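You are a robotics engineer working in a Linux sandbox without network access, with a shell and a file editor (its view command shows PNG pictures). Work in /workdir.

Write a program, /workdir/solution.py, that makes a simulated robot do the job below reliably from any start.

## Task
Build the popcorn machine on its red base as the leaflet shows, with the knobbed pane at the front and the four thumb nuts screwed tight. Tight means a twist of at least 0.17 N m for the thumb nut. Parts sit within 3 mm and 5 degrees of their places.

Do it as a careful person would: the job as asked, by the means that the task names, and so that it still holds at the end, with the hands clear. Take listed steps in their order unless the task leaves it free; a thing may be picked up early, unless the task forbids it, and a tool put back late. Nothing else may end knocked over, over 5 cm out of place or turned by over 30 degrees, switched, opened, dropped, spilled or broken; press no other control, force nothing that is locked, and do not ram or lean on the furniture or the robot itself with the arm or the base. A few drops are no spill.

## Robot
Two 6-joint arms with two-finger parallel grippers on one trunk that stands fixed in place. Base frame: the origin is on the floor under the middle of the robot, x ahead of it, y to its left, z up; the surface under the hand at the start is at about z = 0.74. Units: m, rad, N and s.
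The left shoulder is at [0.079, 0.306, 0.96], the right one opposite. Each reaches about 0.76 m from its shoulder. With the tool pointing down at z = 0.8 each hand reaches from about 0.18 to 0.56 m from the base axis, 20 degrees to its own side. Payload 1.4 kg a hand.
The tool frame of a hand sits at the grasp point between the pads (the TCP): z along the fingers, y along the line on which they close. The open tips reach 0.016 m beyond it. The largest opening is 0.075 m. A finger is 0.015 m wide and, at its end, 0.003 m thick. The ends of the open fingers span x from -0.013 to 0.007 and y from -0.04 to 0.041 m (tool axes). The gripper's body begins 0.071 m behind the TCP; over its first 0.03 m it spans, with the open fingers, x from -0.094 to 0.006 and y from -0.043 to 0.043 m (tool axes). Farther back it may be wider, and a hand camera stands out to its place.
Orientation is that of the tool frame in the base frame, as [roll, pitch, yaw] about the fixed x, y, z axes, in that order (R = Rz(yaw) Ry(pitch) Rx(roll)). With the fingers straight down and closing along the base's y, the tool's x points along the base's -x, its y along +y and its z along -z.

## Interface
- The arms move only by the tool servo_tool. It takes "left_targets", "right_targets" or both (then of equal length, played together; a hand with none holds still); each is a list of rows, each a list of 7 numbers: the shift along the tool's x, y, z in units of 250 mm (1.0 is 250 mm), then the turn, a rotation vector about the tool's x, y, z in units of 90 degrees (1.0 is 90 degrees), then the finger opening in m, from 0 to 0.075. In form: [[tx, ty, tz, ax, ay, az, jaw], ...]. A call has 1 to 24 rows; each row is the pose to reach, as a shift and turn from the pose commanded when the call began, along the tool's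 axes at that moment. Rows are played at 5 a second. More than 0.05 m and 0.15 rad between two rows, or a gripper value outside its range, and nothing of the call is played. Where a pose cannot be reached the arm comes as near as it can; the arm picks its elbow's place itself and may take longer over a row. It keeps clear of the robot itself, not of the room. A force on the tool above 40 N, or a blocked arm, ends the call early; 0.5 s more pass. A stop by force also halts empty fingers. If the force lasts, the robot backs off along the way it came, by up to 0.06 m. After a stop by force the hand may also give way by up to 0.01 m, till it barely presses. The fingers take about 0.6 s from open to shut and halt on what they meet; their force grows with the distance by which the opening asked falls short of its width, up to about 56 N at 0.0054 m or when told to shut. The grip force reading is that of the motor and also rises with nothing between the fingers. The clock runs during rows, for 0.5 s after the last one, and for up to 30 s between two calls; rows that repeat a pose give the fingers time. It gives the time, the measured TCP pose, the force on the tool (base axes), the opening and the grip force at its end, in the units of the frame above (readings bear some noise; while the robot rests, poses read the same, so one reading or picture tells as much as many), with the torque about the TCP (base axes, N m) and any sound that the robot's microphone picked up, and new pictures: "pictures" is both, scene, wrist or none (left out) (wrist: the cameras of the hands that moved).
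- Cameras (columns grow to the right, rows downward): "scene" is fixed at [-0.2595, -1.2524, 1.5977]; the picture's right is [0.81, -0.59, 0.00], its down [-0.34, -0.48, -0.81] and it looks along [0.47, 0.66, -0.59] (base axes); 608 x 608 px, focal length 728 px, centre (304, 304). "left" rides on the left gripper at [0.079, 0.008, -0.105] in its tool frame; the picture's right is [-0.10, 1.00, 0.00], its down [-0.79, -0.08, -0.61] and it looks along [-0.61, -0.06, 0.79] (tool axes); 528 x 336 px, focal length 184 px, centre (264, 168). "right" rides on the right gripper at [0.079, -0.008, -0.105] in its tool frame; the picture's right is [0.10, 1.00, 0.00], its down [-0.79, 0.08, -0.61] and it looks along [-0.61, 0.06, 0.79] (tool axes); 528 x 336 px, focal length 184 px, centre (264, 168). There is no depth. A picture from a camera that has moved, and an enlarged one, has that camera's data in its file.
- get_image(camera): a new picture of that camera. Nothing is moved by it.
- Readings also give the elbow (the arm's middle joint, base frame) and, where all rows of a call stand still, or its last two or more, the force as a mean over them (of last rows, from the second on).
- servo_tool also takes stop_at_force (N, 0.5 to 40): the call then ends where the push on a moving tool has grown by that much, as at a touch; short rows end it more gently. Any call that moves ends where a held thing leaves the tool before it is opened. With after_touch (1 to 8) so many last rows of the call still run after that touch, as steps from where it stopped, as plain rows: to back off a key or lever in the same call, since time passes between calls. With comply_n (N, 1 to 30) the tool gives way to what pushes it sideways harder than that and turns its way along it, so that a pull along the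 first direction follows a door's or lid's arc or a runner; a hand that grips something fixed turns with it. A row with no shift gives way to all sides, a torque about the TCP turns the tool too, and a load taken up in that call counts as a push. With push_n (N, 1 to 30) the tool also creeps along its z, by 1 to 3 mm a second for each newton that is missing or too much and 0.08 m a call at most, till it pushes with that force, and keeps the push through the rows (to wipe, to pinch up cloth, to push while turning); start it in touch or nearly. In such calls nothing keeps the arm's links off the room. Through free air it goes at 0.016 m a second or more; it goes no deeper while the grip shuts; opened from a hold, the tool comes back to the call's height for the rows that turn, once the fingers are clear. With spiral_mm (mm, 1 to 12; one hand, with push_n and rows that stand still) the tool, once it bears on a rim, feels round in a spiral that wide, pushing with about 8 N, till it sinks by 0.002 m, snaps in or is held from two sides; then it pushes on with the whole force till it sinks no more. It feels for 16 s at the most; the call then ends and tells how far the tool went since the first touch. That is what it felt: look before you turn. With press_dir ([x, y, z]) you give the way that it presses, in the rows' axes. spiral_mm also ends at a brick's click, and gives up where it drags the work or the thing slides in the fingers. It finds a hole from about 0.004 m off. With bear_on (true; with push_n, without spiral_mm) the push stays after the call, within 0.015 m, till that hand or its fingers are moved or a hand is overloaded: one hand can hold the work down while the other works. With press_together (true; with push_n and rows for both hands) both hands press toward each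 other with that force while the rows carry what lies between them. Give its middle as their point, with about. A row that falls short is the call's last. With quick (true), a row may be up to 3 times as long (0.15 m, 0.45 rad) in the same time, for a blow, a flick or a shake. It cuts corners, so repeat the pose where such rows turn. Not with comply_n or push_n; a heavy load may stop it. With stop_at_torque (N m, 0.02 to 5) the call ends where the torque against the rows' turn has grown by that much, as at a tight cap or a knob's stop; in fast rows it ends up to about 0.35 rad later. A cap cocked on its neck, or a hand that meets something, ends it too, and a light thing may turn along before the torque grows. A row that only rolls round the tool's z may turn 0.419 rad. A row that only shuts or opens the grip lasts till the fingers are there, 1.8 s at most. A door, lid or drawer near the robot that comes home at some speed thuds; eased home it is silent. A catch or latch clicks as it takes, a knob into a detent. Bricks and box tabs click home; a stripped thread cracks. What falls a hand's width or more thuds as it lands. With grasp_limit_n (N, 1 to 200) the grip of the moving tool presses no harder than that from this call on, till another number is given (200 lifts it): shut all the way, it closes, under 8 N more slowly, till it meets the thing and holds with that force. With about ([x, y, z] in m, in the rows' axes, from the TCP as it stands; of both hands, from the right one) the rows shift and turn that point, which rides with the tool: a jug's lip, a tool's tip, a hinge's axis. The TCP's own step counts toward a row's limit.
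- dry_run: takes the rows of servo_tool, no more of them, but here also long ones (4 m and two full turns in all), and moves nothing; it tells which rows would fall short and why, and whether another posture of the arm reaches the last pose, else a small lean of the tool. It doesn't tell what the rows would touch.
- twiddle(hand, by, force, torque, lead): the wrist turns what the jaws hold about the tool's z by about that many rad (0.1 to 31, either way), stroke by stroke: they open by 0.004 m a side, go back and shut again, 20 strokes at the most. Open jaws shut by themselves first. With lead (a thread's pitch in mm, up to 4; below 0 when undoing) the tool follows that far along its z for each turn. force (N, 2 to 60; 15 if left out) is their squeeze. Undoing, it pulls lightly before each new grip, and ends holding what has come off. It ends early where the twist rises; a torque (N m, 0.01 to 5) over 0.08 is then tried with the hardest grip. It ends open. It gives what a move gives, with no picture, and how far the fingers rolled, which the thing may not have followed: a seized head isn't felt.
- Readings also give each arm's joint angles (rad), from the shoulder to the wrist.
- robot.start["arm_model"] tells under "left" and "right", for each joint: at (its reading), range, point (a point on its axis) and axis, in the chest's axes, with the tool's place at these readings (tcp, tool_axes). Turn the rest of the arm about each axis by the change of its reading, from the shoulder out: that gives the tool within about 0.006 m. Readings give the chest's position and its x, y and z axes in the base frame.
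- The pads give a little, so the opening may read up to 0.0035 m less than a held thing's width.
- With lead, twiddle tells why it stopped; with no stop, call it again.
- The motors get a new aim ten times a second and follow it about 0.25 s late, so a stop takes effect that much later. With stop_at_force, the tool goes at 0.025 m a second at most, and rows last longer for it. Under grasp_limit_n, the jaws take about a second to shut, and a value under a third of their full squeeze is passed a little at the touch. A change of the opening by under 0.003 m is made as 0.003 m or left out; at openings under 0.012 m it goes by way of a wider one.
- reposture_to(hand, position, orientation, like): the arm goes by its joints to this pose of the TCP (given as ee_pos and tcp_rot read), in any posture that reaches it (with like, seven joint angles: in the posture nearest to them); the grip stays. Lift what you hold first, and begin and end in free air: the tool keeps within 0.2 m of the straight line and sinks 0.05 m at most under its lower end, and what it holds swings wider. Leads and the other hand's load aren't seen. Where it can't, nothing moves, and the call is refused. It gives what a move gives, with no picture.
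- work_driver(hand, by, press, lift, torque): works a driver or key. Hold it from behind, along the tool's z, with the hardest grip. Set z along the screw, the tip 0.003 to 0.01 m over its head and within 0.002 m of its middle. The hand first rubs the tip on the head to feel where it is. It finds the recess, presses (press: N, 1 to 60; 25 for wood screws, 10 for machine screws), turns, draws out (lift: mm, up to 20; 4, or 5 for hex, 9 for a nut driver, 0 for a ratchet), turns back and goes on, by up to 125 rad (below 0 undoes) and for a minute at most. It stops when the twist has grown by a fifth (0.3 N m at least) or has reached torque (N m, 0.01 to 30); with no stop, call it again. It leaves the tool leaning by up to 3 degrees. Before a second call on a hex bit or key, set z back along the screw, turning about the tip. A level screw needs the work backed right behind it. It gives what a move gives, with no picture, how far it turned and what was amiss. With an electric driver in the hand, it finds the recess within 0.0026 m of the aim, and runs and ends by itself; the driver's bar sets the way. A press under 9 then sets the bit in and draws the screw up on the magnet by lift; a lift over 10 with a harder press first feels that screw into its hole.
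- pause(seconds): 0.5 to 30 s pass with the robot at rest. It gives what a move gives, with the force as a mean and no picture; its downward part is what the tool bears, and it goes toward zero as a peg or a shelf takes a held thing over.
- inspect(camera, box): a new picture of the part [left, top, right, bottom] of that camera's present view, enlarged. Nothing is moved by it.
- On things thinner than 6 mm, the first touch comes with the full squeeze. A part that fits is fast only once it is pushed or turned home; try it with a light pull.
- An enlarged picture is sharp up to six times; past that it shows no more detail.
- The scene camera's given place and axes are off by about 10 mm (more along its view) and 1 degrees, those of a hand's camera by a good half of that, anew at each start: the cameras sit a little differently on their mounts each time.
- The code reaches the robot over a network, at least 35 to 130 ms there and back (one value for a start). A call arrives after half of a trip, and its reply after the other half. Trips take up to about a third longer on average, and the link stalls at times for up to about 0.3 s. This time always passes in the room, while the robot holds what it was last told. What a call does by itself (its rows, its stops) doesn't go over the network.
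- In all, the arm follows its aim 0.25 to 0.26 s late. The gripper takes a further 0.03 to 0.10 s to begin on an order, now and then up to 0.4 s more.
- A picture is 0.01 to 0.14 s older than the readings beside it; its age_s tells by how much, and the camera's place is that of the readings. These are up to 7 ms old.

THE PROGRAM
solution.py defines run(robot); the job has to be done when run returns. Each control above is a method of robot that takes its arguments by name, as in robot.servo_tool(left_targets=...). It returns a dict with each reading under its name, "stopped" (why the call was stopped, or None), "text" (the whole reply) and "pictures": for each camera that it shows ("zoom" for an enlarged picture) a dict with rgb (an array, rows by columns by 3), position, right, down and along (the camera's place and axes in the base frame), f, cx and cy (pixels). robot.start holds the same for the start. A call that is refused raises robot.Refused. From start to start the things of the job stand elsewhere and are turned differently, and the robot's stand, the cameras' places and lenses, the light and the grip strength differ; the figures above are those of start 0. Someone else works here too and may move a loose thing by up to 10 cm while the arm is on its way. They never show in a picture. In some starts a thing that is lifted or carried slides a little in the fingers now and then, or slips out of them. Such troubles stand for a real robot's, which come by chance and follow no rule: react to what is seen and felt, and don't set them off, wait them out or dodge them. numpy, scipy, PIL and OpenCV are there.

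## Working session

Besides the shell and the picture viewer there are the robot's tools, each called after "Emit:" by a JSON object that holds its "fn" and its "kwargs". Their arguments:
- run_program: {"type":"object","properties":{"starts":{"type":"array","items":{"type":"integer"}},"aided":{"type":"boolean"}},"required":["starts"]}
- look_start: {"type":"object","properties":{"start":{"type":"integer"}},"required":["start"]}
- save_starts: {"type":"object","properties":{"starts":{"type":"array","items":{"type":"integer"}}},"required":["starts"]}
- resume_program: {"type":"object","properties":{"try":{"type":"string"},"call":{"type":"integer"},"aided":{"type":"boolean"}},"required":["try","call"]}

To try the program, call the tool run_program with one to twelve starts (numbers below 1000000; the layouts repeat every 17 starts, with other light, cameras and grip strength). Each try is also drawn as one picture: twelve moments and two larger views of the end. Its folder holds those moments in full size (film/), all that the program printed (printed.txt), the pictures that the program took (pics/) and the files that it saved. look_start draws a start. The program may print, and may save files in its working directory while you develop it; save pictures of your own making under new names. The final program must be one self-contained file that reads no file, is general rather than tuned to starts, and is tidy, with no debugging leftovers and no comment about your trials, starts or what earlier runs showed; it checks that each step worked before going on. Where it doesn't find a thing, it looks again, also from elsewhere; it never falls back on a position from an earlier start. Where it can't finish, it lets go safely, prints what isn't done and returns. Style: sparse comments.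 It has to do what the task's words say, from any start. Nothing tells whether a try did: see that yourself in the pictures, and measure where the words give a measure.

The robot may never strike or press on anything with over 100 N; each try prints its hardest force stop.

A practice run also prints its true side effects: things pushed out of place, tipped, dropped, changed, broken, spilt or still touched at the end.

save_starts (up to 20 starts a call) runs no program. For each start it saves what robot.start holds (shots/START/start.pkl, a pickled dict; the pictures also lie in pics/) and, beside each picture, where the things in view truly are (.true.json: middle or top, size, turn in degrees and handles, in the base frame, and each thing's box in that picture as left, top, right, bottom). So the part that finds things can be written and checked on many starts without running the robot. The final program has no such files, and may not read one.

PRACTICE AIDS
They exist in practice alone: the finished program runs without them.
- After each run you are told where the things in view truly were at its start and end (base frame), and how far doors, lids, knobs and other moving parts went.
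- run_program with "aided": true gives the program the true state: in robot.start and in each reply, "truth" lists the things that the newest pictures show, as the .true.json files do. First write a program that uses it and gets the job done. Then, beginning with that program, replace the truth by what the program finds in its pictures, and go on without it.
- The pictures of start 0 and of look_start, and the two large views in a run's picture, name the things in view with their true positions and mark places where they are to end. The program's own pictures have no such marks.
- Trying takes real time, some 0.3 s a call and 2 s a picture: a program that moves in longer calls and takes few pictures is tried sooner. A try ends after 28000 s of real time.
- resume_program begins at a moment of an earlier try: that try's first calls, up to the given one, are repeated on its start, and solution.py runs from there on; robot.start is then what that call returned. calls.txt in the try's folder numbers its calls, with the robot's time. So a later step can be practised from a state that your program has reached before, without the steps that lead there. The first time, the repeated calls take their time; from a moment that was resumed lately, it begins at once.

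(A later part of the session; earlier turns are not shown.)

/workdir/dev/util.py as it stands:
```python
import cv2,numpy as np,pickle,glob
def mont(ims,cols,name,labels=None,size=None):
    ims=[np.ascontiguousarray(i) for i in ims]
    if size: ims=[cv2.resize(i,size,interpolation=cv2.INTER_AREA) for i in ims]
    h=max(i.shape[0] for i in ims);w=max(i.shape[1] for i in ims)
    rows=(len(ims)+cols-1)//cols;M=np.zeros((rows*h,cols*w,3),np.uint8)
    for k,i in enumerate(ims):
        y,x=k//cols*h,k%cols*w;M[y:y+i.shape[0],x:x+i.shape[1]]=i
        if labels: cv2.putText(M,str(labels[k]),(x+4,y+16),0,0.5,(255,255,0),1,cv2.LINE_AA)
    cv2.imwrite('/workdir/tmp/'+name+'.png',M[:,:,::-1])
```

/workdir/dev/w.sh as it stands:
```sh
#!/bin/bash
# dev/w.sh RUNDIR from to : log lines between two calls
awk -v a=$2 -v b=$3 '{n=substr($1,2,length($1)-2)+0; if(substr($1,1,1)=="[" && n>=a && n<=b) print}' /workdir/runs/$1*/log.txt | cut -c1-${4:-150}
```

```bash
cd /workdir && for s in 20 21; do echo "=== $s"; grep -E "STEP|TROUBLE|GAVE|PLACED|Error|END|DRAG|!|pass|refind" runs/030_start$s/log.txt | grep -v "   fit" | sed 's/np.int64//g; s/array//g; s/persist>install>//' | cut -c1-190; done
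```

```text
=== 20
[59]   ! servo_tool {'left hand out of reach, approached as far as the arm can': 'row 2 (row 2: the arm would meet the other arm; short by 0.039 m and 0.0 rad)'}
[88] DRAG wall 187 cpu 43 sim 118
[105] STEP 5 ('post', ((-80), (65), -27), 0, 27) wall 228 cpu 46 sim 177
[113] TROUBLE the right arm is held back fetch>pick>grasp>reach:773
[156] PLACED post [-0.1  0.1 -1.  -2.2 -0.7  5.4] 0.25
[157] STEP 6 ('post', ((-80), (-65), -27), 0, 27) wall 300 cpu 54 sim 239
[212] PLACED post [-1.2 -0.3  0.5 -8.  17.  16.3] 0.31
[213] STEP 9 ('narrow pane', ((-80), 0, 0), 1.5707963267948966, 130) wall 380 cpu 68 sim 311
[261] PLACED narrow pane [ 4.4 -1.9 -1.5  4.1  8.3 15.9] 1.29
[262] TROUBLE the narrow pane does not sit right persist>install:2033
[273] TROUBLE the narrow pane is not where it was fetch>pick>grasp:1436
[334] PLACED narrow pane [ 1.5  0.2  1.1  9.5 -7.3 21.2] 0.67
[335] STEP 7 ('post', ((80), (65), -27), 0, 27) wall 672 cpu 131 sim 500
[404] PLACED post [ 0.1 -0.1  0.5  2.2 -2.4  3.1] 0.32
[405] STEP 8 ('post', ((80), (-65), -27), 0, 27) wall 786 cpu 144 sim 603
[468] PLACED post [ 0.  -0.2  1.1  1.3 -3.4  4.4] 0.64
[469] STEP 10 ('narrow pane', ((80), 0, 0), 1.5707963267948966, 130) wall 905 cpu 161 sim 707
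[533] PLACED narrow pane [  0.6  -1.    1.1   3.2 -14.7  -6.9] 0.61
[534] STEP 11 ('wide pane', (0, 65, 0), 0, 130) wall 1060 cpu 188 sim 807
[534] pass 2.6 [(28, ([330. , -20. , 903.2]), ([-41.3,   0. , 119. ]), ([ 0.9,  0. , -0.5]), ([ 20.7,   0. , 119. ]), ([-0.8,  0. , -0.6]))]
[540] TROUBLE the wide pane is not where it was fetch>pick>grasp:1436
[547] pass 2.6 [(28, ([330. , -20. , 903.2]), ([-41.3,   0. , 119. ]), ([ 0.9,  0. , -0.5]), ([ 20.7,   0. , 119. ]), ([-0.8,  0. , -0.6]))]
[553] TROUBLE the wide pane is not where it was fetch>pick>grasp:1436
[560] pass 2.6 [(28, ([330. , -20. , 903.2]), ([-41.3,   0. , 119. ]), ([ 0.9,  0. , -0.5]), ([ 20.7,   0. , 119. ]), ([-0.8,  0. , -0.6]))]
[566] TROUBLE the wide pane is not where it was fetch>pick>grasp:1436
[573] pass 2.6 [(28, ([330. , -20. , 903.2]), ([-41.3,   0. , 119. ]), ([ 0.9,  0. , -0.5]), ([ 20.7,   0. , 119. ]), ([-0.8,  0. , -0.6]))]
[579] TROUBLE the wide pane is not where it was fetch>pick>grasp:1436
[586] pass 2.6 [(28, ([330. , -20. , 903.2]), ([-41.3,   0. , 119. ]), ([ 0.9,  0. , -0.5]), ([ 20.7,   0. , 119. ]), ([-0.8,  0. , -0.6]))]
[592] TROUBLE the wide pane is not where it was fetch>pick>grasp:1436
[599] pass 2.6 [(28, ([330. , -20. , 903.2]), ([-41.3,   0. , 119. ]), ([ 0.9,  0. , -0.5]), ([ 20.7,   0. , 119. ]), ([-0.8,  0. , -0.6]))]
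[606] TROUBLE the wide pane is not where it was fetch>pick>grasp:1436
[613] pass 2.6 [(28, ([330. , -20. , 903.2]), ([-41.3,   0. , 119. ]), ([ 0.9,  0. , -0.5]), ([ 20.7,   0. , 119. ]), ([-0.8,  0. , -0.6]))]
[619] TROUBLE the wide pane is not where it was fetch>pick>grasp:1436
[626] pass 2.6 [(28, ([330. , -20. , 903.2]), ([-41.3,   0. , 119. ]), ([ 0.9,  0. , -0.5]), ([ 20.7,   0. , 119. ]), ([-0.8,  0. , -0.6]))]
[632] TROUBLE the wide pane is not where it was fetch>pick>grasp:1436
[632] GAVE UP 11 the wide pane is not where it was
[635] STEP 12 ('knobbed pane', (0, -65, 0), 0, 130) wall 1196 cpu 206 sim 1019
[713] PLACED knobbed pane [ 4.9  1.3  0.   7.1 -7.6 -2.3] 1.1
[714] TROUBLE the knobbed pane does not sit right persist>install:2033
[766] PLACED knobbed pane [ 6.6 -2.1  0.1 23.3 -7.5  1.6] 1.8
[767] TROUBLE the knobbed pane does not sit right persist>install:2033
[774] TROUBLE the knobbed pane is not where it was fetch>pick>grasp:1436
[785] refind knobbed pane 0.12 [  85.2   71.2  -50.1    1.1   24.3 1379.6]
[819] refind knobbed pane 0.13 [  59.5  100.2  -50.    -1.9   25.3 1548. ]
[851] refind knobbed pane 0.16 [  59.5  100.2  -50.    -1.9   25.3 1548. ]
[852] TROUBLE the knobbed pane was not found again persist>refind:2079
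[862] refind knobbed pane 0.16 [   76.6  -191.5   -50.3    23.      5.4 -1339.3]
[894] refind knobbed pane 0.0 [   42.8   665.    -50.1    27.6   -16.4 -2755.3]
    self.refind(lost)
  File "solution.py", line 2072, in refind
    if time.time()-T0>LIMIT*60: raise TimeoutError('wall limit')
TimeoutError: wall limit
=== 21
[88] DRAG wall 191 cpu 42 sim 119
[126] STEP 5 ('post', ((-80), (65), -27), 0, 27) wall 261 cpu 47 sim 209
[179] PLACED post [ 0.1  0.1 -0.  -1.2 -0.2  8.7] 0.06
[180] STEP 6 ('post', ((-80), (-65), -27), 0, 27) wall 346 cpu 57 sim 273
[251] PLACED post [ 0.1  0.4 -0.2 -4.   3.2 -5.4] 0.2
[252] STEP 9 ('narrow pane', ((-80), 0, 0), 1.5707963267948966, 130) wall 472 cpu 74 sim 374
[320] PLACED narrow pane [ 1.3 -1.2 -0.1 -0.8 -9.8  4.1] 0.31
[321] STEP 7 ('post', ((80), (65), -27), 0, 27) wall 663 cpu 118 sim 485
[384] PLACED post [ 0.   0.5 -0.6 -2.9 -1.2 -4.1] 0.18
[385] STEP 8 ('post', ((80), (-65), -27), 0, 27) wall 776 cpu 129 sim 582
[445] PLACED post [ 0.4 -0.   0.9  3.1 -3.3  1.6] 0.51
[446] STEP 11 ('wide pane', (0, 65, 0), 0, 130) wall 885 cpu 139 sim 679
[446] pass 2.79 [(28, ([330. , -20. , 903.6]), ([-41.3,   0. , 119. ]), ([ 0.9,  0. , -0.5]), ([ 20.7,   0. , 119. ]), ([-0.8,  0. , -0.6]))]
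[453] TROUBLE the left arm is held back fetch>pick>grasp>reach:773
[453] pass 2.79 [(28, ([330. , -20. , 903.6]), ([-41.3,   0. , 119. ]), ([ 0.9,  0. , -0.5]), ([ 20.7,   0. , 119. ]), ([-0.8,  0. , -0.6]))]
[458] TROUBLE the wide pane is not where it was fetch>pick>grasp:1436
[464] pass 2.71 [(28, ([330. , -20. , 903.6]), ([-41.3,   0. , 119. ]), ([ 0.9,  0. , -0.5]), ([ 20.7,   0. , 119. ]), ([-0.8,  0. , -0.6]))]
[470] TROUBLE the wide pane is not where it was fetch>pick>grasp:1436
[477] pass 2.73 [(28, ([330. , -20. , 903.6]), ([-41.3,   0. , 119. ]), ([ 0.9,  0. , -0.5]), ([ 20.7,   0. , 119. ]), ([-0.8,  0. , -0.6]))]
[483] TROUBLE the wide pane is not where it was fetch>pick>grasp:1436
[490] pass 2.75 [(28, ([330. , -20. , 903.6]), ([-41.3,   0. , 119. ]), ([ 0.9,  0. , -0.5]), ([ 20.7,   0. , 119. ]), ([-0.8,  0. , -0.6]))]
[496] TROUBLE the wide pane is not where it was fetch>pick>grasp:1436
[503] pass 2.71 [(28, ([330. , -20. , 903.6]), ([-41.3,   0. , 119. ]), ([ 0.9,  0. , -0.5]), ([ 20.7,   0. , 119. ]), ([-0.8,  0. , -0.6]))]
[510] TROUBLE the wide pane is not where it was fetch>pick>grasp:1436
[517] pass 2.68 [(28, ([330. , -20. , 903.6]), ([-41.3,   0. , 119. ]), ([ 0.9,  0. , -0.5]), ([ 20.7,   0. , 119. ]), ([-0.8,  0. , -0.6]))]
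[523] TROUBLE the wide pane is not where it was fetch>pick>grasp:1436
[530] pass 2.7 [(28, ([330. , -20. , 903.6]), ([-41.3,   0. , 119. ]), ([ 0.9,  0. , -0.5]), ([ 20.7,   0. , 119. ]), ([-0.8,  0. , -0.6]))]
[537] TROUBLE the wide pane is not where it was fetch>pick>grasp:1436
[537] GAVE UP 11 the wide pane is not where it was
[540] STEP 12 ('knobbed pane', (0, -65, 0), 0, 130) wall 1014 cpu 155 sim 876
[567]   ! servo_tool {'right hand out of reach, approached as far as the arm can': 'row 4 (row 4: the arm would meet the other arm; short by 0.004 m and 0.052 rad)'}
[568] TROUBLE the right arm is held back seat>slot>hover>reach:773
[569]   ! servo_tool {'right hand out of reach, approached as far as the arm can': 'row 1 (row 1: the arm would meet the other arm; short by 0.007 m and 0.0 rad)'}
[570]   ! servo_tool {'right hand out of reach, approached as far as the arm can': 'row 1 (row 1: the arm would meet the other arm; short by 0.009 m and 0.0 rad)'}
[571]   ! servo_tool {'right hand out of reach, approached as far as the arm can': 'row 1 (row 1: the arm would meet the other arm; short by 0.008 m and 0.0 rad)'}
[572]   ! servo_tool {'right hand out of reach, approached as far as the arm can': 'row 1 (row 1: the arm would meet the other arm; short by 0.009 m and 0.0 rad)'}
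[573]   ! servo_tool {'right hand out of reach, approached as far as the arm can': 'row 1 (row 1: the arm would meet the other arm; short by 0.009 m and 0.0 rad)'}
[574]   ! servo_tool {'right hand out of reach, approached as far as the arm can': 'row 1 (row 1: the arm would meet the other arm; short by 0.008 m and 0.0 rad)'}
[580]   ! servo_tool {'right hand out of reach, approached as far as the arm can': 'row 6 (row 6: joint 4 at its end (1 is at the shoulder); short by 0.012 m and 0.017 rad)'}
[581] TROUBLE the right arm is held back seat>approach>hover>reach:773
[581] pass 3.27 [(32, ([ 442.1,   40.6, 1038.1]), ([-64.,   0.,  70.]), ([1. , 0. , 0.3]), ([-20.7,   0. , 119. ]), ([-0.2,  0. , -1. ])), (47, ([ 475.9,   12.3, 1038.1]), ([-64.,   0.,  70.
[595] TROUBLE the knobbed pane is not where it was fetch>hand_over>grasp:1436
[605]   ! servo_tool {'right hand out of reach, approached as far as the arm can': 'row 5 (row 5: the arm would meet the other arm; short by 0.015 m and 0.035 rad)'}
[606] TROUBLE the right arm is held back seat>approach>hover>reach:773
[606] pass 3.27 [(32, ([ 442.1,   40.6, 1038.1]), ([-64.,   0.,  70.]), ([1. , 0. , 0.3]), ([-20.7,   0. , 119. ]), ([-0.2,  0. , -1. ])), (47, ([ 475.9,   12.3, 1038.1]), ([-64.,   0.,  70.
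[613] TROUBLE the right arm is held back fetch>hand_over>reach:773
[613] pass 3.27 [(32, ([ 442.1,   40.6, 1038.1]), ([-64.,   0.,  70.]), ([1. , 0. , 0.3]), ([-20.7,   0. , 119. ]), ([-0.2,  0. , -1. ])), (47, ([ 475.9,   12.3, 1038.1]), ([-64.,   0.,  70.
[623] TROUBLE the knobbed pane is not where it was fetch>hand_over>grasp:1436
[624] pass 3.39 [(66, ([ 461.5,   29.4, 1038.1]), ([64.,  0., 70.]), ([-1. ,  0. ,  0.3]), ([-20.7,   0. , 119. ]), ([ 0.2, -0. , -1. ])), (30, ([ 442.1,   40.6, 1038.1]), ([64.,  0., 70.]),
[636] TROUBLE the knobbed pane is not where it was fetch>hand_over>grasp:1436
[637] pass 3.39 [(66, ([ 461.5,   29.4, 1038.1]), ([64.,  0., 70.]), ([-1. ,  0. ,  0.3]), ([-20.7,   0. , 119. ]), ([ 0.2, -0. , -1. ])), (30, ([ 442.1,   40.6, 1038.1]), ([64.,  0., 70.]),
[649] TROUBLE the knobbed pane is not where it was fetch>hand_over>grasp:1436
[649] GAVE UP 12 the knobbed pane is not where it was
[652] TROUBLE no free way for the right arm persist>put_back>set_down>travel>route>route>route:906
[653] TROUBLE no free way for the right arm persist>put_back>set_down>travel>route>route>route:906
[654] TROUBLE no free way for the right arm persist>put_back>set_down>travel>route>route>route:906
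[655] TROUBLE no free way for the right arm persist>put_back>set_down>travel>route>route>route:906
[656] TROUBLE no free way for the right arm persist>put_back>set_down>travel>route>route>route:906
[657] TROUBLE no free way for the right arm persist>put_back>set_down>travel>route>route>route:906
[658] TROUBLE no free way for the right arm persist>put_back>set_down>travel>route>route>route:906
[659] TROUBLE no free way for the right arm persist>put_back>set_down>travel>route>route>route:906
[662] STEP 10 ('narrow pane', ((80), 0, 0), 1.5707963267948966, 130) wall 1617 cpu 336 sim 1276
[662] pass 2.32 [(29, ([330. ,  70. , 903.6]), ([-47.,   0., 119.]), ([ 0.9,  0. , -0.5]), ([ 15.7,   0. , 119. ]), ([-0.8,  0. , -0.6]))]
[668] TROUBLE the narrow pane is not where it was fetch>pick>grasp:1436
[674] pass 2.33 [(29, ([330. ,  70. , 903.6]), ([-47.,   0., 119.]), ([ 0.9,  0. , -0.5]), ([ 15.7,   0. , 119. ]), ([-0.8,  0. , -0.6]))]
[680] TROUBLE the narrow pane is not where it was fetch>pick>grasp:1436
[686] pass 2.33 [(29, ([330. ,  70. , 903.6]), ([-47.,   0., 119.]), ([ 0.9,  0. , -0.5]), ([ 15.7,   0. , 119. ]), ([-0.8,  0. , -0.6]))]
    if time.time()-T0>LIMIT*60: raise TimeoutError('wall limit')
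TimeoutError: wall limit
```

```bash
cd /workdir && sed -n 1436p runs/030_start20/solution.py; dev/w.sh 030_start20 534 548 | cut -c1-150;  dev/w.sh 030_start21 446 460 | cut -c1-150; cat dev/m.py; cat src/30_vision.py
```

```text
                raise Lost(thing)
[534] TRUTH 10 [('post', [-93.0, 62.0, 87.0], 0), ('post', [-80.0, -65.0, 59.0], 0), ('post', [80.0, 65.0, 59.0], 0), ('post', [79.0, -65.0, 59.0], 0)
[534] STEP 11 ('wide pane', (0, 65, 0), 0, 130) wall 1060 cpu 188 sim 807
[534] direct wide pane inf
[534] pass 2.6 [(28, array([330. , -20. , 903.2]), array([-41.3,   0. , 119. ]), array([ 0.9,  0. , -0.5]), array([ 20.7,   0. , 119. ]), array([-0.8,
[538]    fit 0538_257 wide pane/l 0.00 0.00 [  -5.5    4.1   -4.8    1.4   -6.9 -100.7]
[540] CHECKPOINT trouble_0540 time 822
[540] TROUBLE the wide pane is not where it was persist>install>fetch>pick>grasp:1436
[543] view left 0.26 0.42 0.25
[546]    fit 0546_258 wide pane/l 0.64 1.00 [-3.8  3.6 -3.   3.1 -2.2 -2.8]
[547] direct wide pane 3.06
[547] pass 2.6 [(28, array([330. , -20. , 903.2]), array([-41.3,   0. , 119. ]), array([ 0.9,  0. , -0.5]), array([ 20.7,   0. , 119. ]), array([-0.8,
[446] TRUTH 8 [('post', [-80.0, 66.0, 59.0], 0), ('post', [-81.0, -64.0, 59.0], 0), ('post', [81.0, 66.0, 59.0], 0), ('post', [80.0, -66.0, 59.0], 0),
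[446] STEP 11 ('wide pane', (0, 65, 0), 0, 130) wall 885 cpu 139 sim 679
[446] direct wide pane inf
[446] pass 2.79 [(28, array([330. , -20. , 903.6]), array([-41.3,   0. , 119. ]), array([ 0.9,  0. , -0.5]), array([ 20.7,   0. , 119. ]), array([-0.8
[453] CHECKPOINT trouble_0453 time 700
[453] TROUBLE the left arm is held back persist>install>fetch>pick>grasp>reach:773
[453] direct wide pane inf
[453] pass 2.79 [(28, array([330. , -20. , 903.6]), array([-41.3,   0. , 119. ]), array([ 0.9,  0. , -0.5]), array([ 20.7,   0. , 119. ]), array([-0.8
[456]    fit 0456_181 wide pane/l 0.00 0.00 [ -9.5  -6.5  -2.6   3.9  19.2 -98.2]
[458] CHECKPOINT trouble_0458 time 704
[458] TROUBLE the wide pane is not where it was persist>install>fetch>pick>grasp:1436
[460] view left 0.29 0.59 0.25
import sys,glob,cv2
sys.path.insert(0,'/workdir/dev')
from util import mont
ims=[];labels=[]
for k in sys.argv[1:]:
    if 's' in k or k[0]=='0': run=glob.glob('/workdir/runs/%s*'%k.replace('s','_start'))[0];continue
    one=k.endswith('a') or k.endswith('b');f=sorted(glob.glob(run+'/fits/*_%s.jpg'%k.rstrip('ab')))[0];im=cv2.imread(f)[...,::-1]
    for i in (['ab'.index(k[-1])] if one else range(im.shape[1]//528)): ims.append(im[:,528*i:528*i+528]);labels.append(f.split('/')[-1][:-4])
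mont(ims,3,'x',labels)
# ---------------------------------------------------------------- pictures

def spread_of(shift, angle):
    """The covariance of a pose, from how far it may be shifted (mm) and turned (mrad) along each axis."""
    return np.diag(np.r_[np.ones(3) * shift, np.ones(3) * angle] * MM) ** 2


def unhidden(points, eye, screens):
    seen = np.ones(len(points), bool)
    for shape, T, grow in screens:
        back = inv(T)
        seen[seen] = ~shape.hides(apply(back, points[seen]), apply(back, eye), grow)
    return seen


def hand_screen(picture, grow=0.003):
    return [(hand_solids(picture.jaw), picture.tool, grow)]


class Picture:
    """A hand camera's picture, with what is known of the hand that took it."""

    def __init__(self, data, arm):
        self.rgb, self.f, self.arm = data['rgb'], data['f'], arm
        self.centre = np.array([data['cx'], data['cy']]) - 0.5
        self.size = np.array(self.rgb.shape[1::-1])
        self.q, self.jaw = arm.q.copy(), arm.gap
        self.smooth = cv2.GaussianBlur(self.rgb.astype(np.float32), (0, 0), 0.7)
        self.place()

    def place(self):
        self.tool = self.arm.pose(self.q)
        self.T = self.tool @ self.arm.mount

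    def project(self, points):
        local = apply(inv(self.T), points)
        return self.centre + self.f * local[..., :2] / np.maximum(local[..., 2:], MM)

    def shows(self, points, screens=()):
        pixels = self.project(points)
        seen = (pixels > 3).all(1) & (pixels < self.size - 4).all(1)
        seen[seen] = unhidden(points[seen], self.T[:3, 3], screens)
        return seen

    def sample(self, pixels):
        pixels = pixels.astype(np.float32)
        return cv2.remap(self.smooth, pixels[..., 0], pixels[..., 1], cv2.INTER_LINEAR, borderMode=cv2.BORDER_REPLICATE)


def edge_points(shape, T, picture, screens, spacing=5):
    """Visible points on the shape's edges: places, pixels and the edges' normals in the picture."""
    ends = apply(T, shape.segments(apply(inv(T), picture.T[:3, 3])))
    pixels = picture.project(ends)
    along = pixels[:, 1] - pixels[:, 0]
    ahead = (apply(inv(picture.T), ends)[..., 2] > 0.01).all(1)
    counts = np.minimum(norm(along, axis=1), 3000) * ahead / spacing
    total = np.r_[0, np.cumsum(counts)]
    marks = np.arange(0.5, total[-1])
    index = np.searchsorted(total, marks) - 1
    share = ((marks - total[index]) / counts[index])[:, None]
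    points = ends[index, 0] + share * (ends[index, 1] - ends[index, 0])
    seen = picture.shows(points, [(shape, T, -0.12 * MM), *screens])
    along = unit(along[index[seen]])
    return points[seen], picture.project(points[seen]), np.c_[-along[:, 1], along[:, 0]]


def edge_candidates(picture, pixels, normals, reach):
    """Offsets and strengths of the picture's edges across each model edge."""
    steps = np.arange(-reach - 1, reach + 2)
    across = pixels[:, None] + steps[:, None] * normals[:, None]
    along = np.c_[normals[:, 1], -normals[:, 0]][:, None]
    left, middle, right = (picture.sample(across + k * along) for k in (-1.5, 0, 1.5))
    profile = (left + middle + right) / 3
    slope = norm(profile[:, 2:] - profile[:, :-2], axis=2) / 2
    askew = (norm(right - left, axis=2)[:, 2:-2] / 3 / (slope[:, 1:-1] + 1)) ** 2
    before, here, after = slope[:, :-2], slope[:, 1:-1], slope[:, 2:]
    peaks = np.where((here > before) & (here >= after), here, 0)
    offsets = steps[2:-2] + 0.5 * (before - after) / np.minimum(before + after - 2 * here, -1e-6)
    best = np.argsort(-peaks, 1)[:, :6]
    peaks, offsets, askew = (np.take_along_axis(a, best, 1) for a in (peaks, offsets, askew))
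    return offsets.clip(-reach, reach), peaks ** 2 / (peaks ** 2 + 20) * (1 + peaks / 100) / (1 + 4 * askew)


def edge_jacobian(picture, T, points, normals):
    local = apply(inv(picture.T), points)
    depth = local[:, 2:]
    rate = np.c_[normals, -(normals * local[:, :2]).sum(1, keepdims=True) / depth] * picture.f / depth @ picture.T[:3, :3].T
    return np.c_[rate, np.cross(points - T[:3, 3], rate)]


def soft_match(misses, strengths, sigma):
    weights = strengths * np.exp(-0.5 * (misses / sigma) ** 2)
    total = weights.sum(1)
    return (weights * misses).sum(1) / (total + 1e-9), total / (total + 0.25) / (4 * max(sigma, 0.7) ** 2)


def refine(views, T, prior, spread, reaches=(12, 5, 3)):
    """Fit a pose to the edges in views of (shape, picture, screens); gives pose, score and the edges' normal equations."""
    stiffness = np.linalg.inv(spread)
    for reach in reaches:
        found = []
        for shape, picture, screens in views:
            points, pixels, normals = edge_points(shape, T, picture, screens)
            if len(points):
                found.append((edge_jacobian(picture, T, points, normals), *edge_candidates(picture, pixels, normals, reach + 2)))
        if not found:
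            return T, 0.0, np.zeros((6, 6)), np.zeros(6)
        J, offsets, strengths = map(np.concatenate, zip(*found))
        step, home = np.zeros(6), diff(prior, T)
        for sigma in np.geomspace(reach / 2, max(reach / 6, 0.6), 8):
            miss, weight = soft_match(offsets - (J @ step)[:, None], strengths, sigma)
            weight *= min(1, 80 / len(weight))
            information = J.T @ (J * weight[:, None])
            step += np.linalg.solve(information + stiffness, J.T @ (weight * miss) + stiffness @ (home - step))
        T = nudge(T, step)
    hits = (strengths.clip(0, 1) * np.exp(-0.5 * ((offsets - (J @ step)[:, None]) / 0.8) ** 2)).max(1)
    # Each degree of freedom counts alike in the score, however few edges pin it down.
    share = np.linalg.det(np.linalg.solve(J.T @ J + 2 * stiffness, J.T @ (J * hits[:, None]) + 2 * stiffness * hits.mean()))
    return T, abs(share) ** (1 / 6) * len(hits) / (len(hits) + 5), information, stiffness @ diff(T, prior)


def edge_field(image, blur):
    """Edge directions as doubled angles, nearly free of contrast."""
    gx, gy = cv2.Sobel(image, -1, 1, 0) / 8, cv2.Sobel(image, -1, 0, 1) / 8
    xx, xy, yy = (gx * gx).sum(2), (gx * gy).sum(2), (gy * gy).sum(2)
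    return cv2.GaussianBlur(np.dstack([xx - yy, 2 * xy]) / (xx + yy + 60)[..., None], (0, 0), blur)


def doubled(normals):
    return np.c_[normals[:, 0] ** 2 - normals[:, 1] ** 2, 2 * normals[:, 0] * normals[:, 1]].astype(np.float32)


def peaks_of(response, count, window):
    response = response.astype(np.float32)
    rows, columns = np.nonzero(response == cv2.dilate(response, np.ones((window, window))))
    best = np.argsort(-response[rows, columns])[:count]
    return np.c_[columns[best], rows[best]]


def shifted(view, T, spread, reach, count=3):
    """Poses near T at which the shape's edges, slid across the picture, fit best."""
    shape, picture, screens = view
    points, pixels, normals = edge_points(shape, T, picture, screens)
    if len(points) < 8:
        return []
    field = np.pad(edge_field(picture.smooth, 2), ((reach, reach), (reach, reach), (0, 0)))
    side = 2 * reach + 1
    response = sum(field[v:v + side, u:u + side] @ n for (u, v), n in zip(pixels.round().astype(int), doubled(normals)))
    J = edge_jacobian(picture, T, points, normals)
    solve = np.linalg.solve(J.T @ J / len(J) + 4 * np.linalg.inv(spread), J.T @ normals / len(J))
    return [nudge(T, solve @ (peak - reach)) for peak in peaks_of(response, count, 7)]


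def merit(result, prior, spread):
    step = diff(result[0], prior)
    return result[1] - 0.004 * step @ np.linalg.solve(spread, step)


def fit(views, prior, spread, reach=40):
    starts = shifted(views[0], prior, spread, reach) + [prior]
    return max((refine(views, T, prior, spread) for T in starts), key=lambda result: merit(result, prior, spread))


def colour_scores(picture, pixels):
    """How much the pixels look like each of COLOURS, judged against the table's grey."""
    r, g, b = np.moveaxis(np.log(picture.sample(pixels) / picture.arm.grey + 0.03), -1, 0)

    def over(value, width=0.07):
        return 0.5 + 0.5 * np.tanh(value / width / 2)

    plain = over(0.3 - abs(r - g)) * over(0.38 - abs(g - b))
    return np.stack([over(r - g - 0.6), over(g - b - 0.5) * over(0.65 - r + g), over(-0.3 - np.maximum(r, g)),
                     over(g - 0.1) * over(0.3 - r + g) * over(0.6 - g + b), plain], -1)


def colour_match(view, T):
    shape, picture, screens = view
    points = apply(T, shape.spots[:, :3])
    seen = picture.shows(points, [(shape, T, -2.2 * MM), *screens])
    if not seen.any():
        return 0.5
    scores = colour_scores(picture, picture.project(points[seen])[None])[0]
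    kinds = shape.spots[seen, 3].astype(int)
    return np.mean([scores[kinds == kind, kind].mean() for kind in set(kinds)])
```

```bash
cd /workdir && dev/w.sh 030_start20 213 335 | grep -v "leans\|CHECKP" | sed 's/np.int64//g' | cut -c1-150 | head -120
```

```text
[213] TRUTH 6 [('post', [-80.0, 65.0, 59.0], 0), ('post', [-80.0, -65.0, 59.0], 0)]
[213] STEP 9 ('narrow pane', ((-80), 0, 0), 1.5707963267948966, 130) wall 380 cpu 68 sim 311
[213] direct narrow pane 1.36
[218]    fit 0218_53 narrow pane/r 0.50 0.19 [-1.7  0.6  0.2  0.1 -1.1  5.5]
[220]    fit 0220_54 narrow pane/r 0.50 0.17 [-0.1  0.   0.1  0.1 -0.3  3.2]
[222] gap narrow pane 2.2
[225]    fit 0225_55 narrow pane/r 0.42 0.98 [ 0.6 -1.4  0.9 -9.5 -3.6 -5.7]
[227] view left 0.29 0.98 0.0
[229]    fit 0229_56 narrow pane/r 0.62 1.00 [  4.3  -3.6   1.7 -28.2 -33.6  -0.7]
[232]    fit 0232_57 base/r 0.77 1.00 [ 1.5 -2.7  0.1 -0.2 -0.   0.7]
[232]    fit 0232_58 narrow pane/r 0.62 1.00 [ -0.1  -1.2   1.1 -12.6  -3.   -4.6]
[232]    fit 0232_59 post/r 0.00 0.50 [-0.5  0.4  2.   1.5 37.8 27.3]
[232]    fit 0232_60 post/r 0.62 0.22 [ 0.  -0.  -0.1 -1.7 -0.6 -1. ]
[234]    fit 0234_61 base/l 0.74 0.88 [-1.4  1.  -1.6 -0.4  0.2 -0.2]
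[234]    fit 0234_62 narrow pane/l 0.67 1.00 [-1.4  3.2 -4.9 11.6 14.1  7.5]
[234]    fit 0234_63 post/l 0.65 0.44 [-0.1 -0.1 -0.1  1.9  1.9  2. ]
[234]    fit 0234_64 post/l 0.67 0.63 [-0.3 -0.3 -0.   5.2  0.5  7.1]
[234]    sight [ 0.9 -2.6  1.8  1.6 -1.8  1.4] [-0.7  0.6 -2.3  7.3 13.1 -0.1] [-1.4  2.5 -3.4 -6.6 -2.9  3.6]
[234] hover [ -3.7  -3.5  -5.  -13.1   1.    2.7]
[237]    fit 0237_65 base/r 0.82 1.00 [ 0.7 -1.3  0.3 -0.3  0.1  0.5]
[237]    fit 0237_66 narrow pane/r 0.64 1.00 [  1.9  -2.4   4.4 -21.1 -26.4  -6.2]
[237]    fit 0237_67 post/r 0.00 0.50 [ 1.1  0.3 -0.8  1.7  3.  20.9]
[237]    fit 0237_68 post/r 0.59 0.22 [-0.1 -0.   0.1  2.2  2.4 -0.3]
[239]    fit 0239_69 base/l 0.73 0.81 [-1.2  1.8 -2.1 -0.5  0.5 -0.6]
[239]    fit 0239_70 narrow pane/l 0.62 1.00 [-2.3  2.1 -4.1  6.7 14.9  0.3]
[239]    fit 0239_71 post/l 0.66 0.48 [-0.2 -0.1  0.   2.  -1.8  2.7]
[239]    fit 0239_72 post/l 0.65 0.67 [-0.  -0.   0.1  1.8  1.1  1.8]
[239]    sight [ 0.3 -1.3 -0.3 -0.6  0.4  1.2] [-0.6  0.2 -0.   2.3  3.1 -1.8] [-1.7  2.6 -3.4 -6.  -3.7  1.1]
[239] hover [-0.8 -2.3  2.8 -5.8  2.3  0.4]
[242]    fit 0242_73 base/r 0.77 0.50 [ 0.9  1.5  0.2 -0.4  0.2  1. ]
[242]    fit 0242_74 narrow pane/r 0.64 1.00 [  1.6  -2.2   4.6 -22.1 -26.   -7.6]
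[242]    fit 0242_75 post/r 0.00 0.50 [  2.   -0.3  -3.3  -3.1 -10.4   4.1]
[242]    fit 0242_76 post/r 0.60 0.24 [-0.1  0.   0.2  2.9  0.8 -1.5]
[244]    fit 0244_77 base/l 0.72 0.83 [-1.6  0.6 -2.1 -1.9 -1.8 -1.7]
[244]    fit 0244_78 narrow pane/l 0.70 1.00 [-0.8  2.3 -4.9  9.4 17.2  0.9]
[244]    fit 0244_79 post/l 0.65 0.46 [-0.  -0.1 -0.1  2.6 -0.4  1.6]
[244]    fit 0244_80 post/l 0.64 0.64 [-0.1 -0.   0.   0.4 -2.3  1.4]
[244]    sight [-0.2  1.7  1.  -0.1 -0.5  1.3] [ 0.1 -0.   0.3 -1.3 -1.5  0.7] [-1.2  1.6 -4.5 -6.5 -3.  -0. ]
[244] hover [-0.8 -0.6 -1.1 -5.4  8.2 -5.1]
[245]   catch 0.2 1.6 [ 1.6  0.2 -0.8] [ 1. -0. -1.]
[246]   catch 0.4 5.3 [ 5.3 -0.3 -4. ] [ 1.   0.1 -1.9]
[249]    fit 0249_81 base/r 0.67 0.50 [-0.3 -0.  -0.2 -0.2  0.1  0.3]
[249]    fit 0249_82 narrow pane/r 0.70 1.00 [  1.1  -2.1   3.1 -19.  -23.2  -5.7]
[249]    fit 0249_83 post/r 0.00 0.50 [  2.7  -1.6  -2.2  17.   17.3 -10.5]
[249]    fit 0249_84 post/r 0.54 0.21 [-0.1 -0.1  0.2  5.4  2.2 -1.1]
[251]    fit 0251_85 base/l 0.74 0.79 [-0.4  0.6 -1.2 -2.2 -0.2 -1.9]
[251]    fit 0251_86 narrow pane/l 0.70 1.00 [-1.8  4.1 -4.7 13.8 13.3  6.1]
[251]    fit 0251_87 post/l 0.64 0.39 [ 0.   0.  -0.  -1.  -2.1  1.2]
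[251]    fit 0251_88 post/l 0.63 0.62 [-0.1 -0.1 -0.2  1.   3.1  1.6]
[251]    sight [-1.3 -0.1 -0.7  0.4  1.1  0.1] [-0.3  0.2 -0.   1.8  1.1 -1.8] [-0.1  2.6 -2.7 -7.4 -5.   0.5]
[251]   second [-0.3  1.8  7.8] [-0.3  0.5 -4.3] [-0. -1.  0.] [ 1. -0.  0.]
[252]   catch 0.2 1.2 [ 1.2 -0.3 -4.3] [ 0.4  0.6 -2.3]
[254]   sunk [  2.7   0.1  -2.2  -6.  -10.1  -5.1]
[255]   sunk [  2.3  -0.6  -2.2  -4.  -15.7  -0.3]
[259]    fit 0259_89 base/r 0.82 1.00 [ 0.7  0.5 -0.1 -0.2  0.   0.2]
[259]    fit 0259_90 narrow pane/r 0.68 0.28 [-0.9 -2.  -0.1 16.8 -8.3 13.6]
[259]    fit 0259_91 post/r 0.62 0.85 [ 0.3 -0.3 -0.4 -0.3  4.9 -6.9]
[259]    fit 0259_92 post/r 0.49 0.36 [ 0.  -0.3 -0.1  4.2 -0.6  1.3]
[261]    fit 0261_93 base/l 0.74 0.38 [-0.4  1.  -0.9 -2.8 -1.4 -1. ]
[261]    fit 0261_94 narrow pane/l 0.67 1.00 [ 0.2  0.5 -1.4 -1.9 -9.3 -1.1]
[261]    fit 0261_95 post/l 0.74 0.53 [ 0.1 -0.3 -0.3 -1.  -4.2  1.1]
[261]    fit 0261_96 post/l 0.54 0.59 [ 0.1  0.1  0.1  0.4  0.4 -0.3]
[261]    sight [ 1.1 -0.1 -2.1 -1.8  0.2 -2.1] [ -0.7  -1.6  -1.5  16.7 -17.   14.1] [-0.5  0.6 -1.3 -3.5 -3.4 -0.2]
[261] PLACED narrow pane [ 4.4 -1.9 -1.5  4.1  8.3 15.9] 1.29
[262] TROUBLE the narrow pane does not sit right persist>install:2033
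[263] direct narrow pane 1.12
[268]    fit 0268_97 narrow pane/r 0.50 0.30 [ 1.9  7.  -3.3  5.2  6.6 91.5]
[271]    fit 0271_98 narrow pane/r 0.00 0.00 [  3.   -5.1  -5.4   7.3  -3.1 -12. ]
[273] TROUBLE the narrow pane is not where it was persist>install>fetch>pick>grasp:1436
[274] view right 0.26 0.22 0.0
[277]    fit 0277_99 narrow pane/r 0.83 1.00 [   0.3    0.5    1.4   -0.8    0.8 -102.6]
[278] direct narrow pane 1.12
[281]    fit 0281_100 narrow pane/r 0.60 0.94 [-0.8 -1.8  0.1  0.4 -0.2 -3.9]
[283]    fit 0283_101 narrow pane/r 0.44 0.17 [-0.5 -1.   0.3  0.2 -0.1 -0.6]
[286] gap narrow pane 2.2
[289]    fit 0289_102 narrow pane/r 0.62 0.74 [  1.8  -0.6   4.1   6.   -2.1 -12.4]
[290] view left 0.31 0.97 0.0
[292]    fit 0292_103 narrow pane/r 0.57 0.96 [  1.3  -2.   -0.5 -16.5 -14.1  -4.4]
[296]    fit 0296_104 base/r 0.00 0.50 [ 3.3 -1.7  2.   2.1 -1.6 -7.4]
[296]    fit 0296_105 narrow pane/r 0.59 0.88 [-2.   0.2 -0.5 -5.8  6.4 -5.2]
[296]    fit 0296_106 post/r 0.00 0.50 [-6.4  0.1  2.4 24.7 13.2 25.8]
[296]    fit 0296_107 post/r 0.00 0.34 [  9.2   6.4   3.1 -41.   11.    4.6]
[298]    fit 0298_108 base/l 0.44 0.80 [-0.3  1.5 -3.9 -9.7  4.6 19. ]
[298]    fit 0298_109 narrow pane/l 0.63 1.00 [  3.6   2.2   1.7  -8.3 -29.8  10.9]
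[298]    fit 0298_110 post/l 0.51 0.57 [ -4.3  -0.8  -0.1  -1.9 -17.5   9.4]
[298]    fit 0298_111 post/l 0.00 0.71 [ -0.2   3.    0.5 -19.1  13.1 -19.7]
[298]    sight [-2.6  0.3  0.7 -0.5 -1.4  8.7] [  2.7  -1.3   1.2  -9.2 -22.2  -2.5] [ 0.1  5.4 -2.  -2.4  0.4 18.3]
[298] hover [ -0.7   8.4   1.2  22.4  -1.9 -10.3]
[301]    fit 0301_112 base/r 0.00 0.50 [-1.8 -7.1 -2.8  8.7  2.4  0.6]
[301]    fit 0301_113 narrow pane/r 0.63 0.90 [-3.5 -0.5 -0.6  0.3 24.6 -4.2]
[301]    fit 0301_114 post/r 0.00 0.50 [ 3.3  1.6 -5.7 15.1 -3.1 -5.2]
[301]    fit 0301_115 post/r 0.00 0.39 [  3.6  11.2  -5.    1.2 -10.3  -8.3]
[303]    fit 0303_116 base/l 0.45 0.99 [ 2.3  6.5 -0.6  5.2  3.1 16.4]
[303]    fit 0303_117 narrow pane/l 0.63 1.00 [  1.9   0.5  -1.   -8.2 -20.5   4.3]
[303]    fit 0303_118 post/l 0.70 0.53 [-3.3 -2.  -1.3  5.9  8.9 35. ]
[303]    fit 0303_119 post/l 0.00 0.72 [ -0.1  -1.   -0.5 -14.5  21.7  25. ]
[303]    sight [-0.4  0.1  0.7  0.5  1.2  6.1] [-0.6  0.3  0.1 -0.4  1.9  1.2] [ 0.8  4.8 -3.2 -2.3  1.3 13.4]
[303] hover [-0.  -0.4 -3.3 -4.6 -5.8 -2.9]
[306]    fit 0306_120 base/r 0.00 0.50 [-0.1  1.1  1.8 -2.2 -6.  -3.7]
[306]    fit 0306_121 narrow pane/r 0.61 0.98 [-6.6  1.9 -2.   8.5 40.  -6.8]
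[306]    fit 0306_122 post/r 0.00 0.50 [-3.4 -2.8 -0.7  8.6 26.7  0.5]
[306]    fit 0306_123 post/r 0.00 0.00 [  3.7   5.8  -1.8   6.5 -18.   10.4]
[308]    fit 0308_124 base/l 0.52 0.99 [ 3.6  6.  -0.5  2.7  0.8 20. ]
[308]    fit 0308_125 narrow pane/l 0.80 1.00 [  5.1  -2.4  -0.9 -16.  -37.6  -1.4]
[308]    fit 0308_126 post/l 0.69 0.56 [-3.3 -2.1 -1.9 -0.7  5.4 18.8]
[308]    fit 0308_127 post/l 0.00 0.66 [  0.    0.1  -0.1 -31.3  19.4   0.1]
[308]    sight [-0.6  1.2  0.6 -0.4 -0.4  7.9] [-1.5  0.6 -0.   2.1  0.2 -1.9] [ 2.2  2.9 -3.5 -2.2  0.3 14.8]
[308] hover [  0.6  -2.2   0.1 -12.8   6.2 -11.8]
[311]    fit 0311_128 base/r 0.00 0.50 [ 5.1  4.4  0.7 -2.5  5.3  0.7]
[311]    fit 0311_129 narrow pane/r 0.58 0.97 [-5.2  0.8 -1.3  7.9 37.6 -4.7]
[311]    fit 0311_130 post/r 0.00 0.50 [ 1.7  0.3 -4.7 12.2 28.2 -0.1]
[311]    fit 0311_131 post/r 0.00 0.01 [-0.  -0.6 -2.7  4.8  8.2 -2.3]
[313]    fit 0313_132 base/l 0.55 0.99 [ 4.2  5.1 -0.6  1.7  2.3 12.4]
[313]    fit 0313_133 narrow pane/l 0.81 1.00 [  4.6  -1.5  -1.4 -14.6 -35.5  -0.5]
[313]    fit 0313_134 post/l 0.66 0.54 [-1.8 -1.5 -1.4 -1.1  3.1 11.1]
[313]    fit 0313_135 post/l 0.00 0.76 [ 1.  -0.2 -0.3  7.4 20.2 -9.9]
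[313]    sight [0.4 0.3 0.1 0.3 0.3 5.3] [-0.3  0.1  0.3 -0.3  1.1  1.6] [ 2.4  3.1 -3.5 -2.1  0.3 10.3]
[313] hover [ 1.3 -1.5 -0.1 -7.1 -0.3 -9.1]
[316]    fit 0316_136 base/r 0.00 0.50 [-5.3 -1.9  3.7 -0.4 10.4  0.5]
[316]    fit 0316_137 narrow pane/r 0.56 0.92 [ 0.7 -1.9  0.2 -8.8  0.1 -2.8]
```

```bash
cd /workdir && python dev/m.py 030s20 257 258 030s21 181
```

```text
(no output)
```

View /workdir/tmp/x.png

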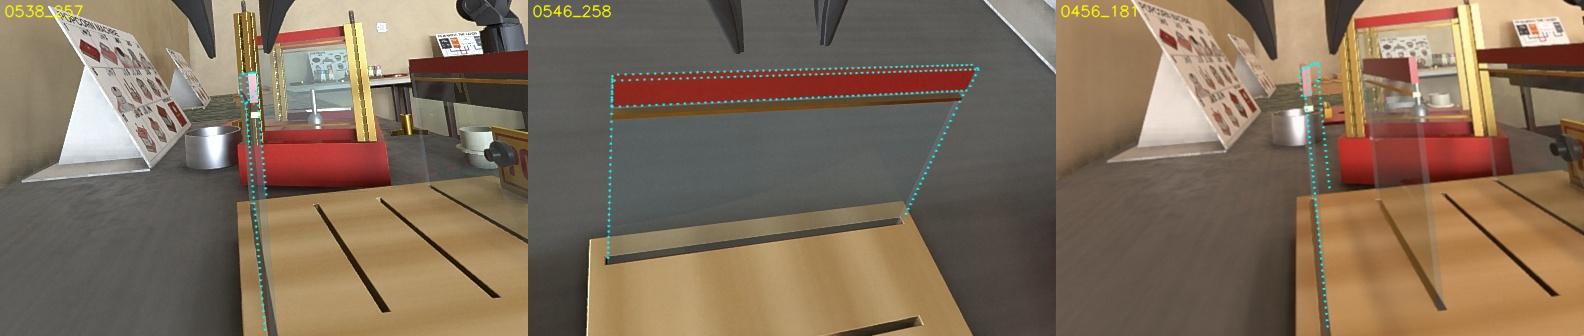

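```bash
cd /workdir && python dev/m.py 030s20 90 94 82 86 99
```

```text
(no output)
```

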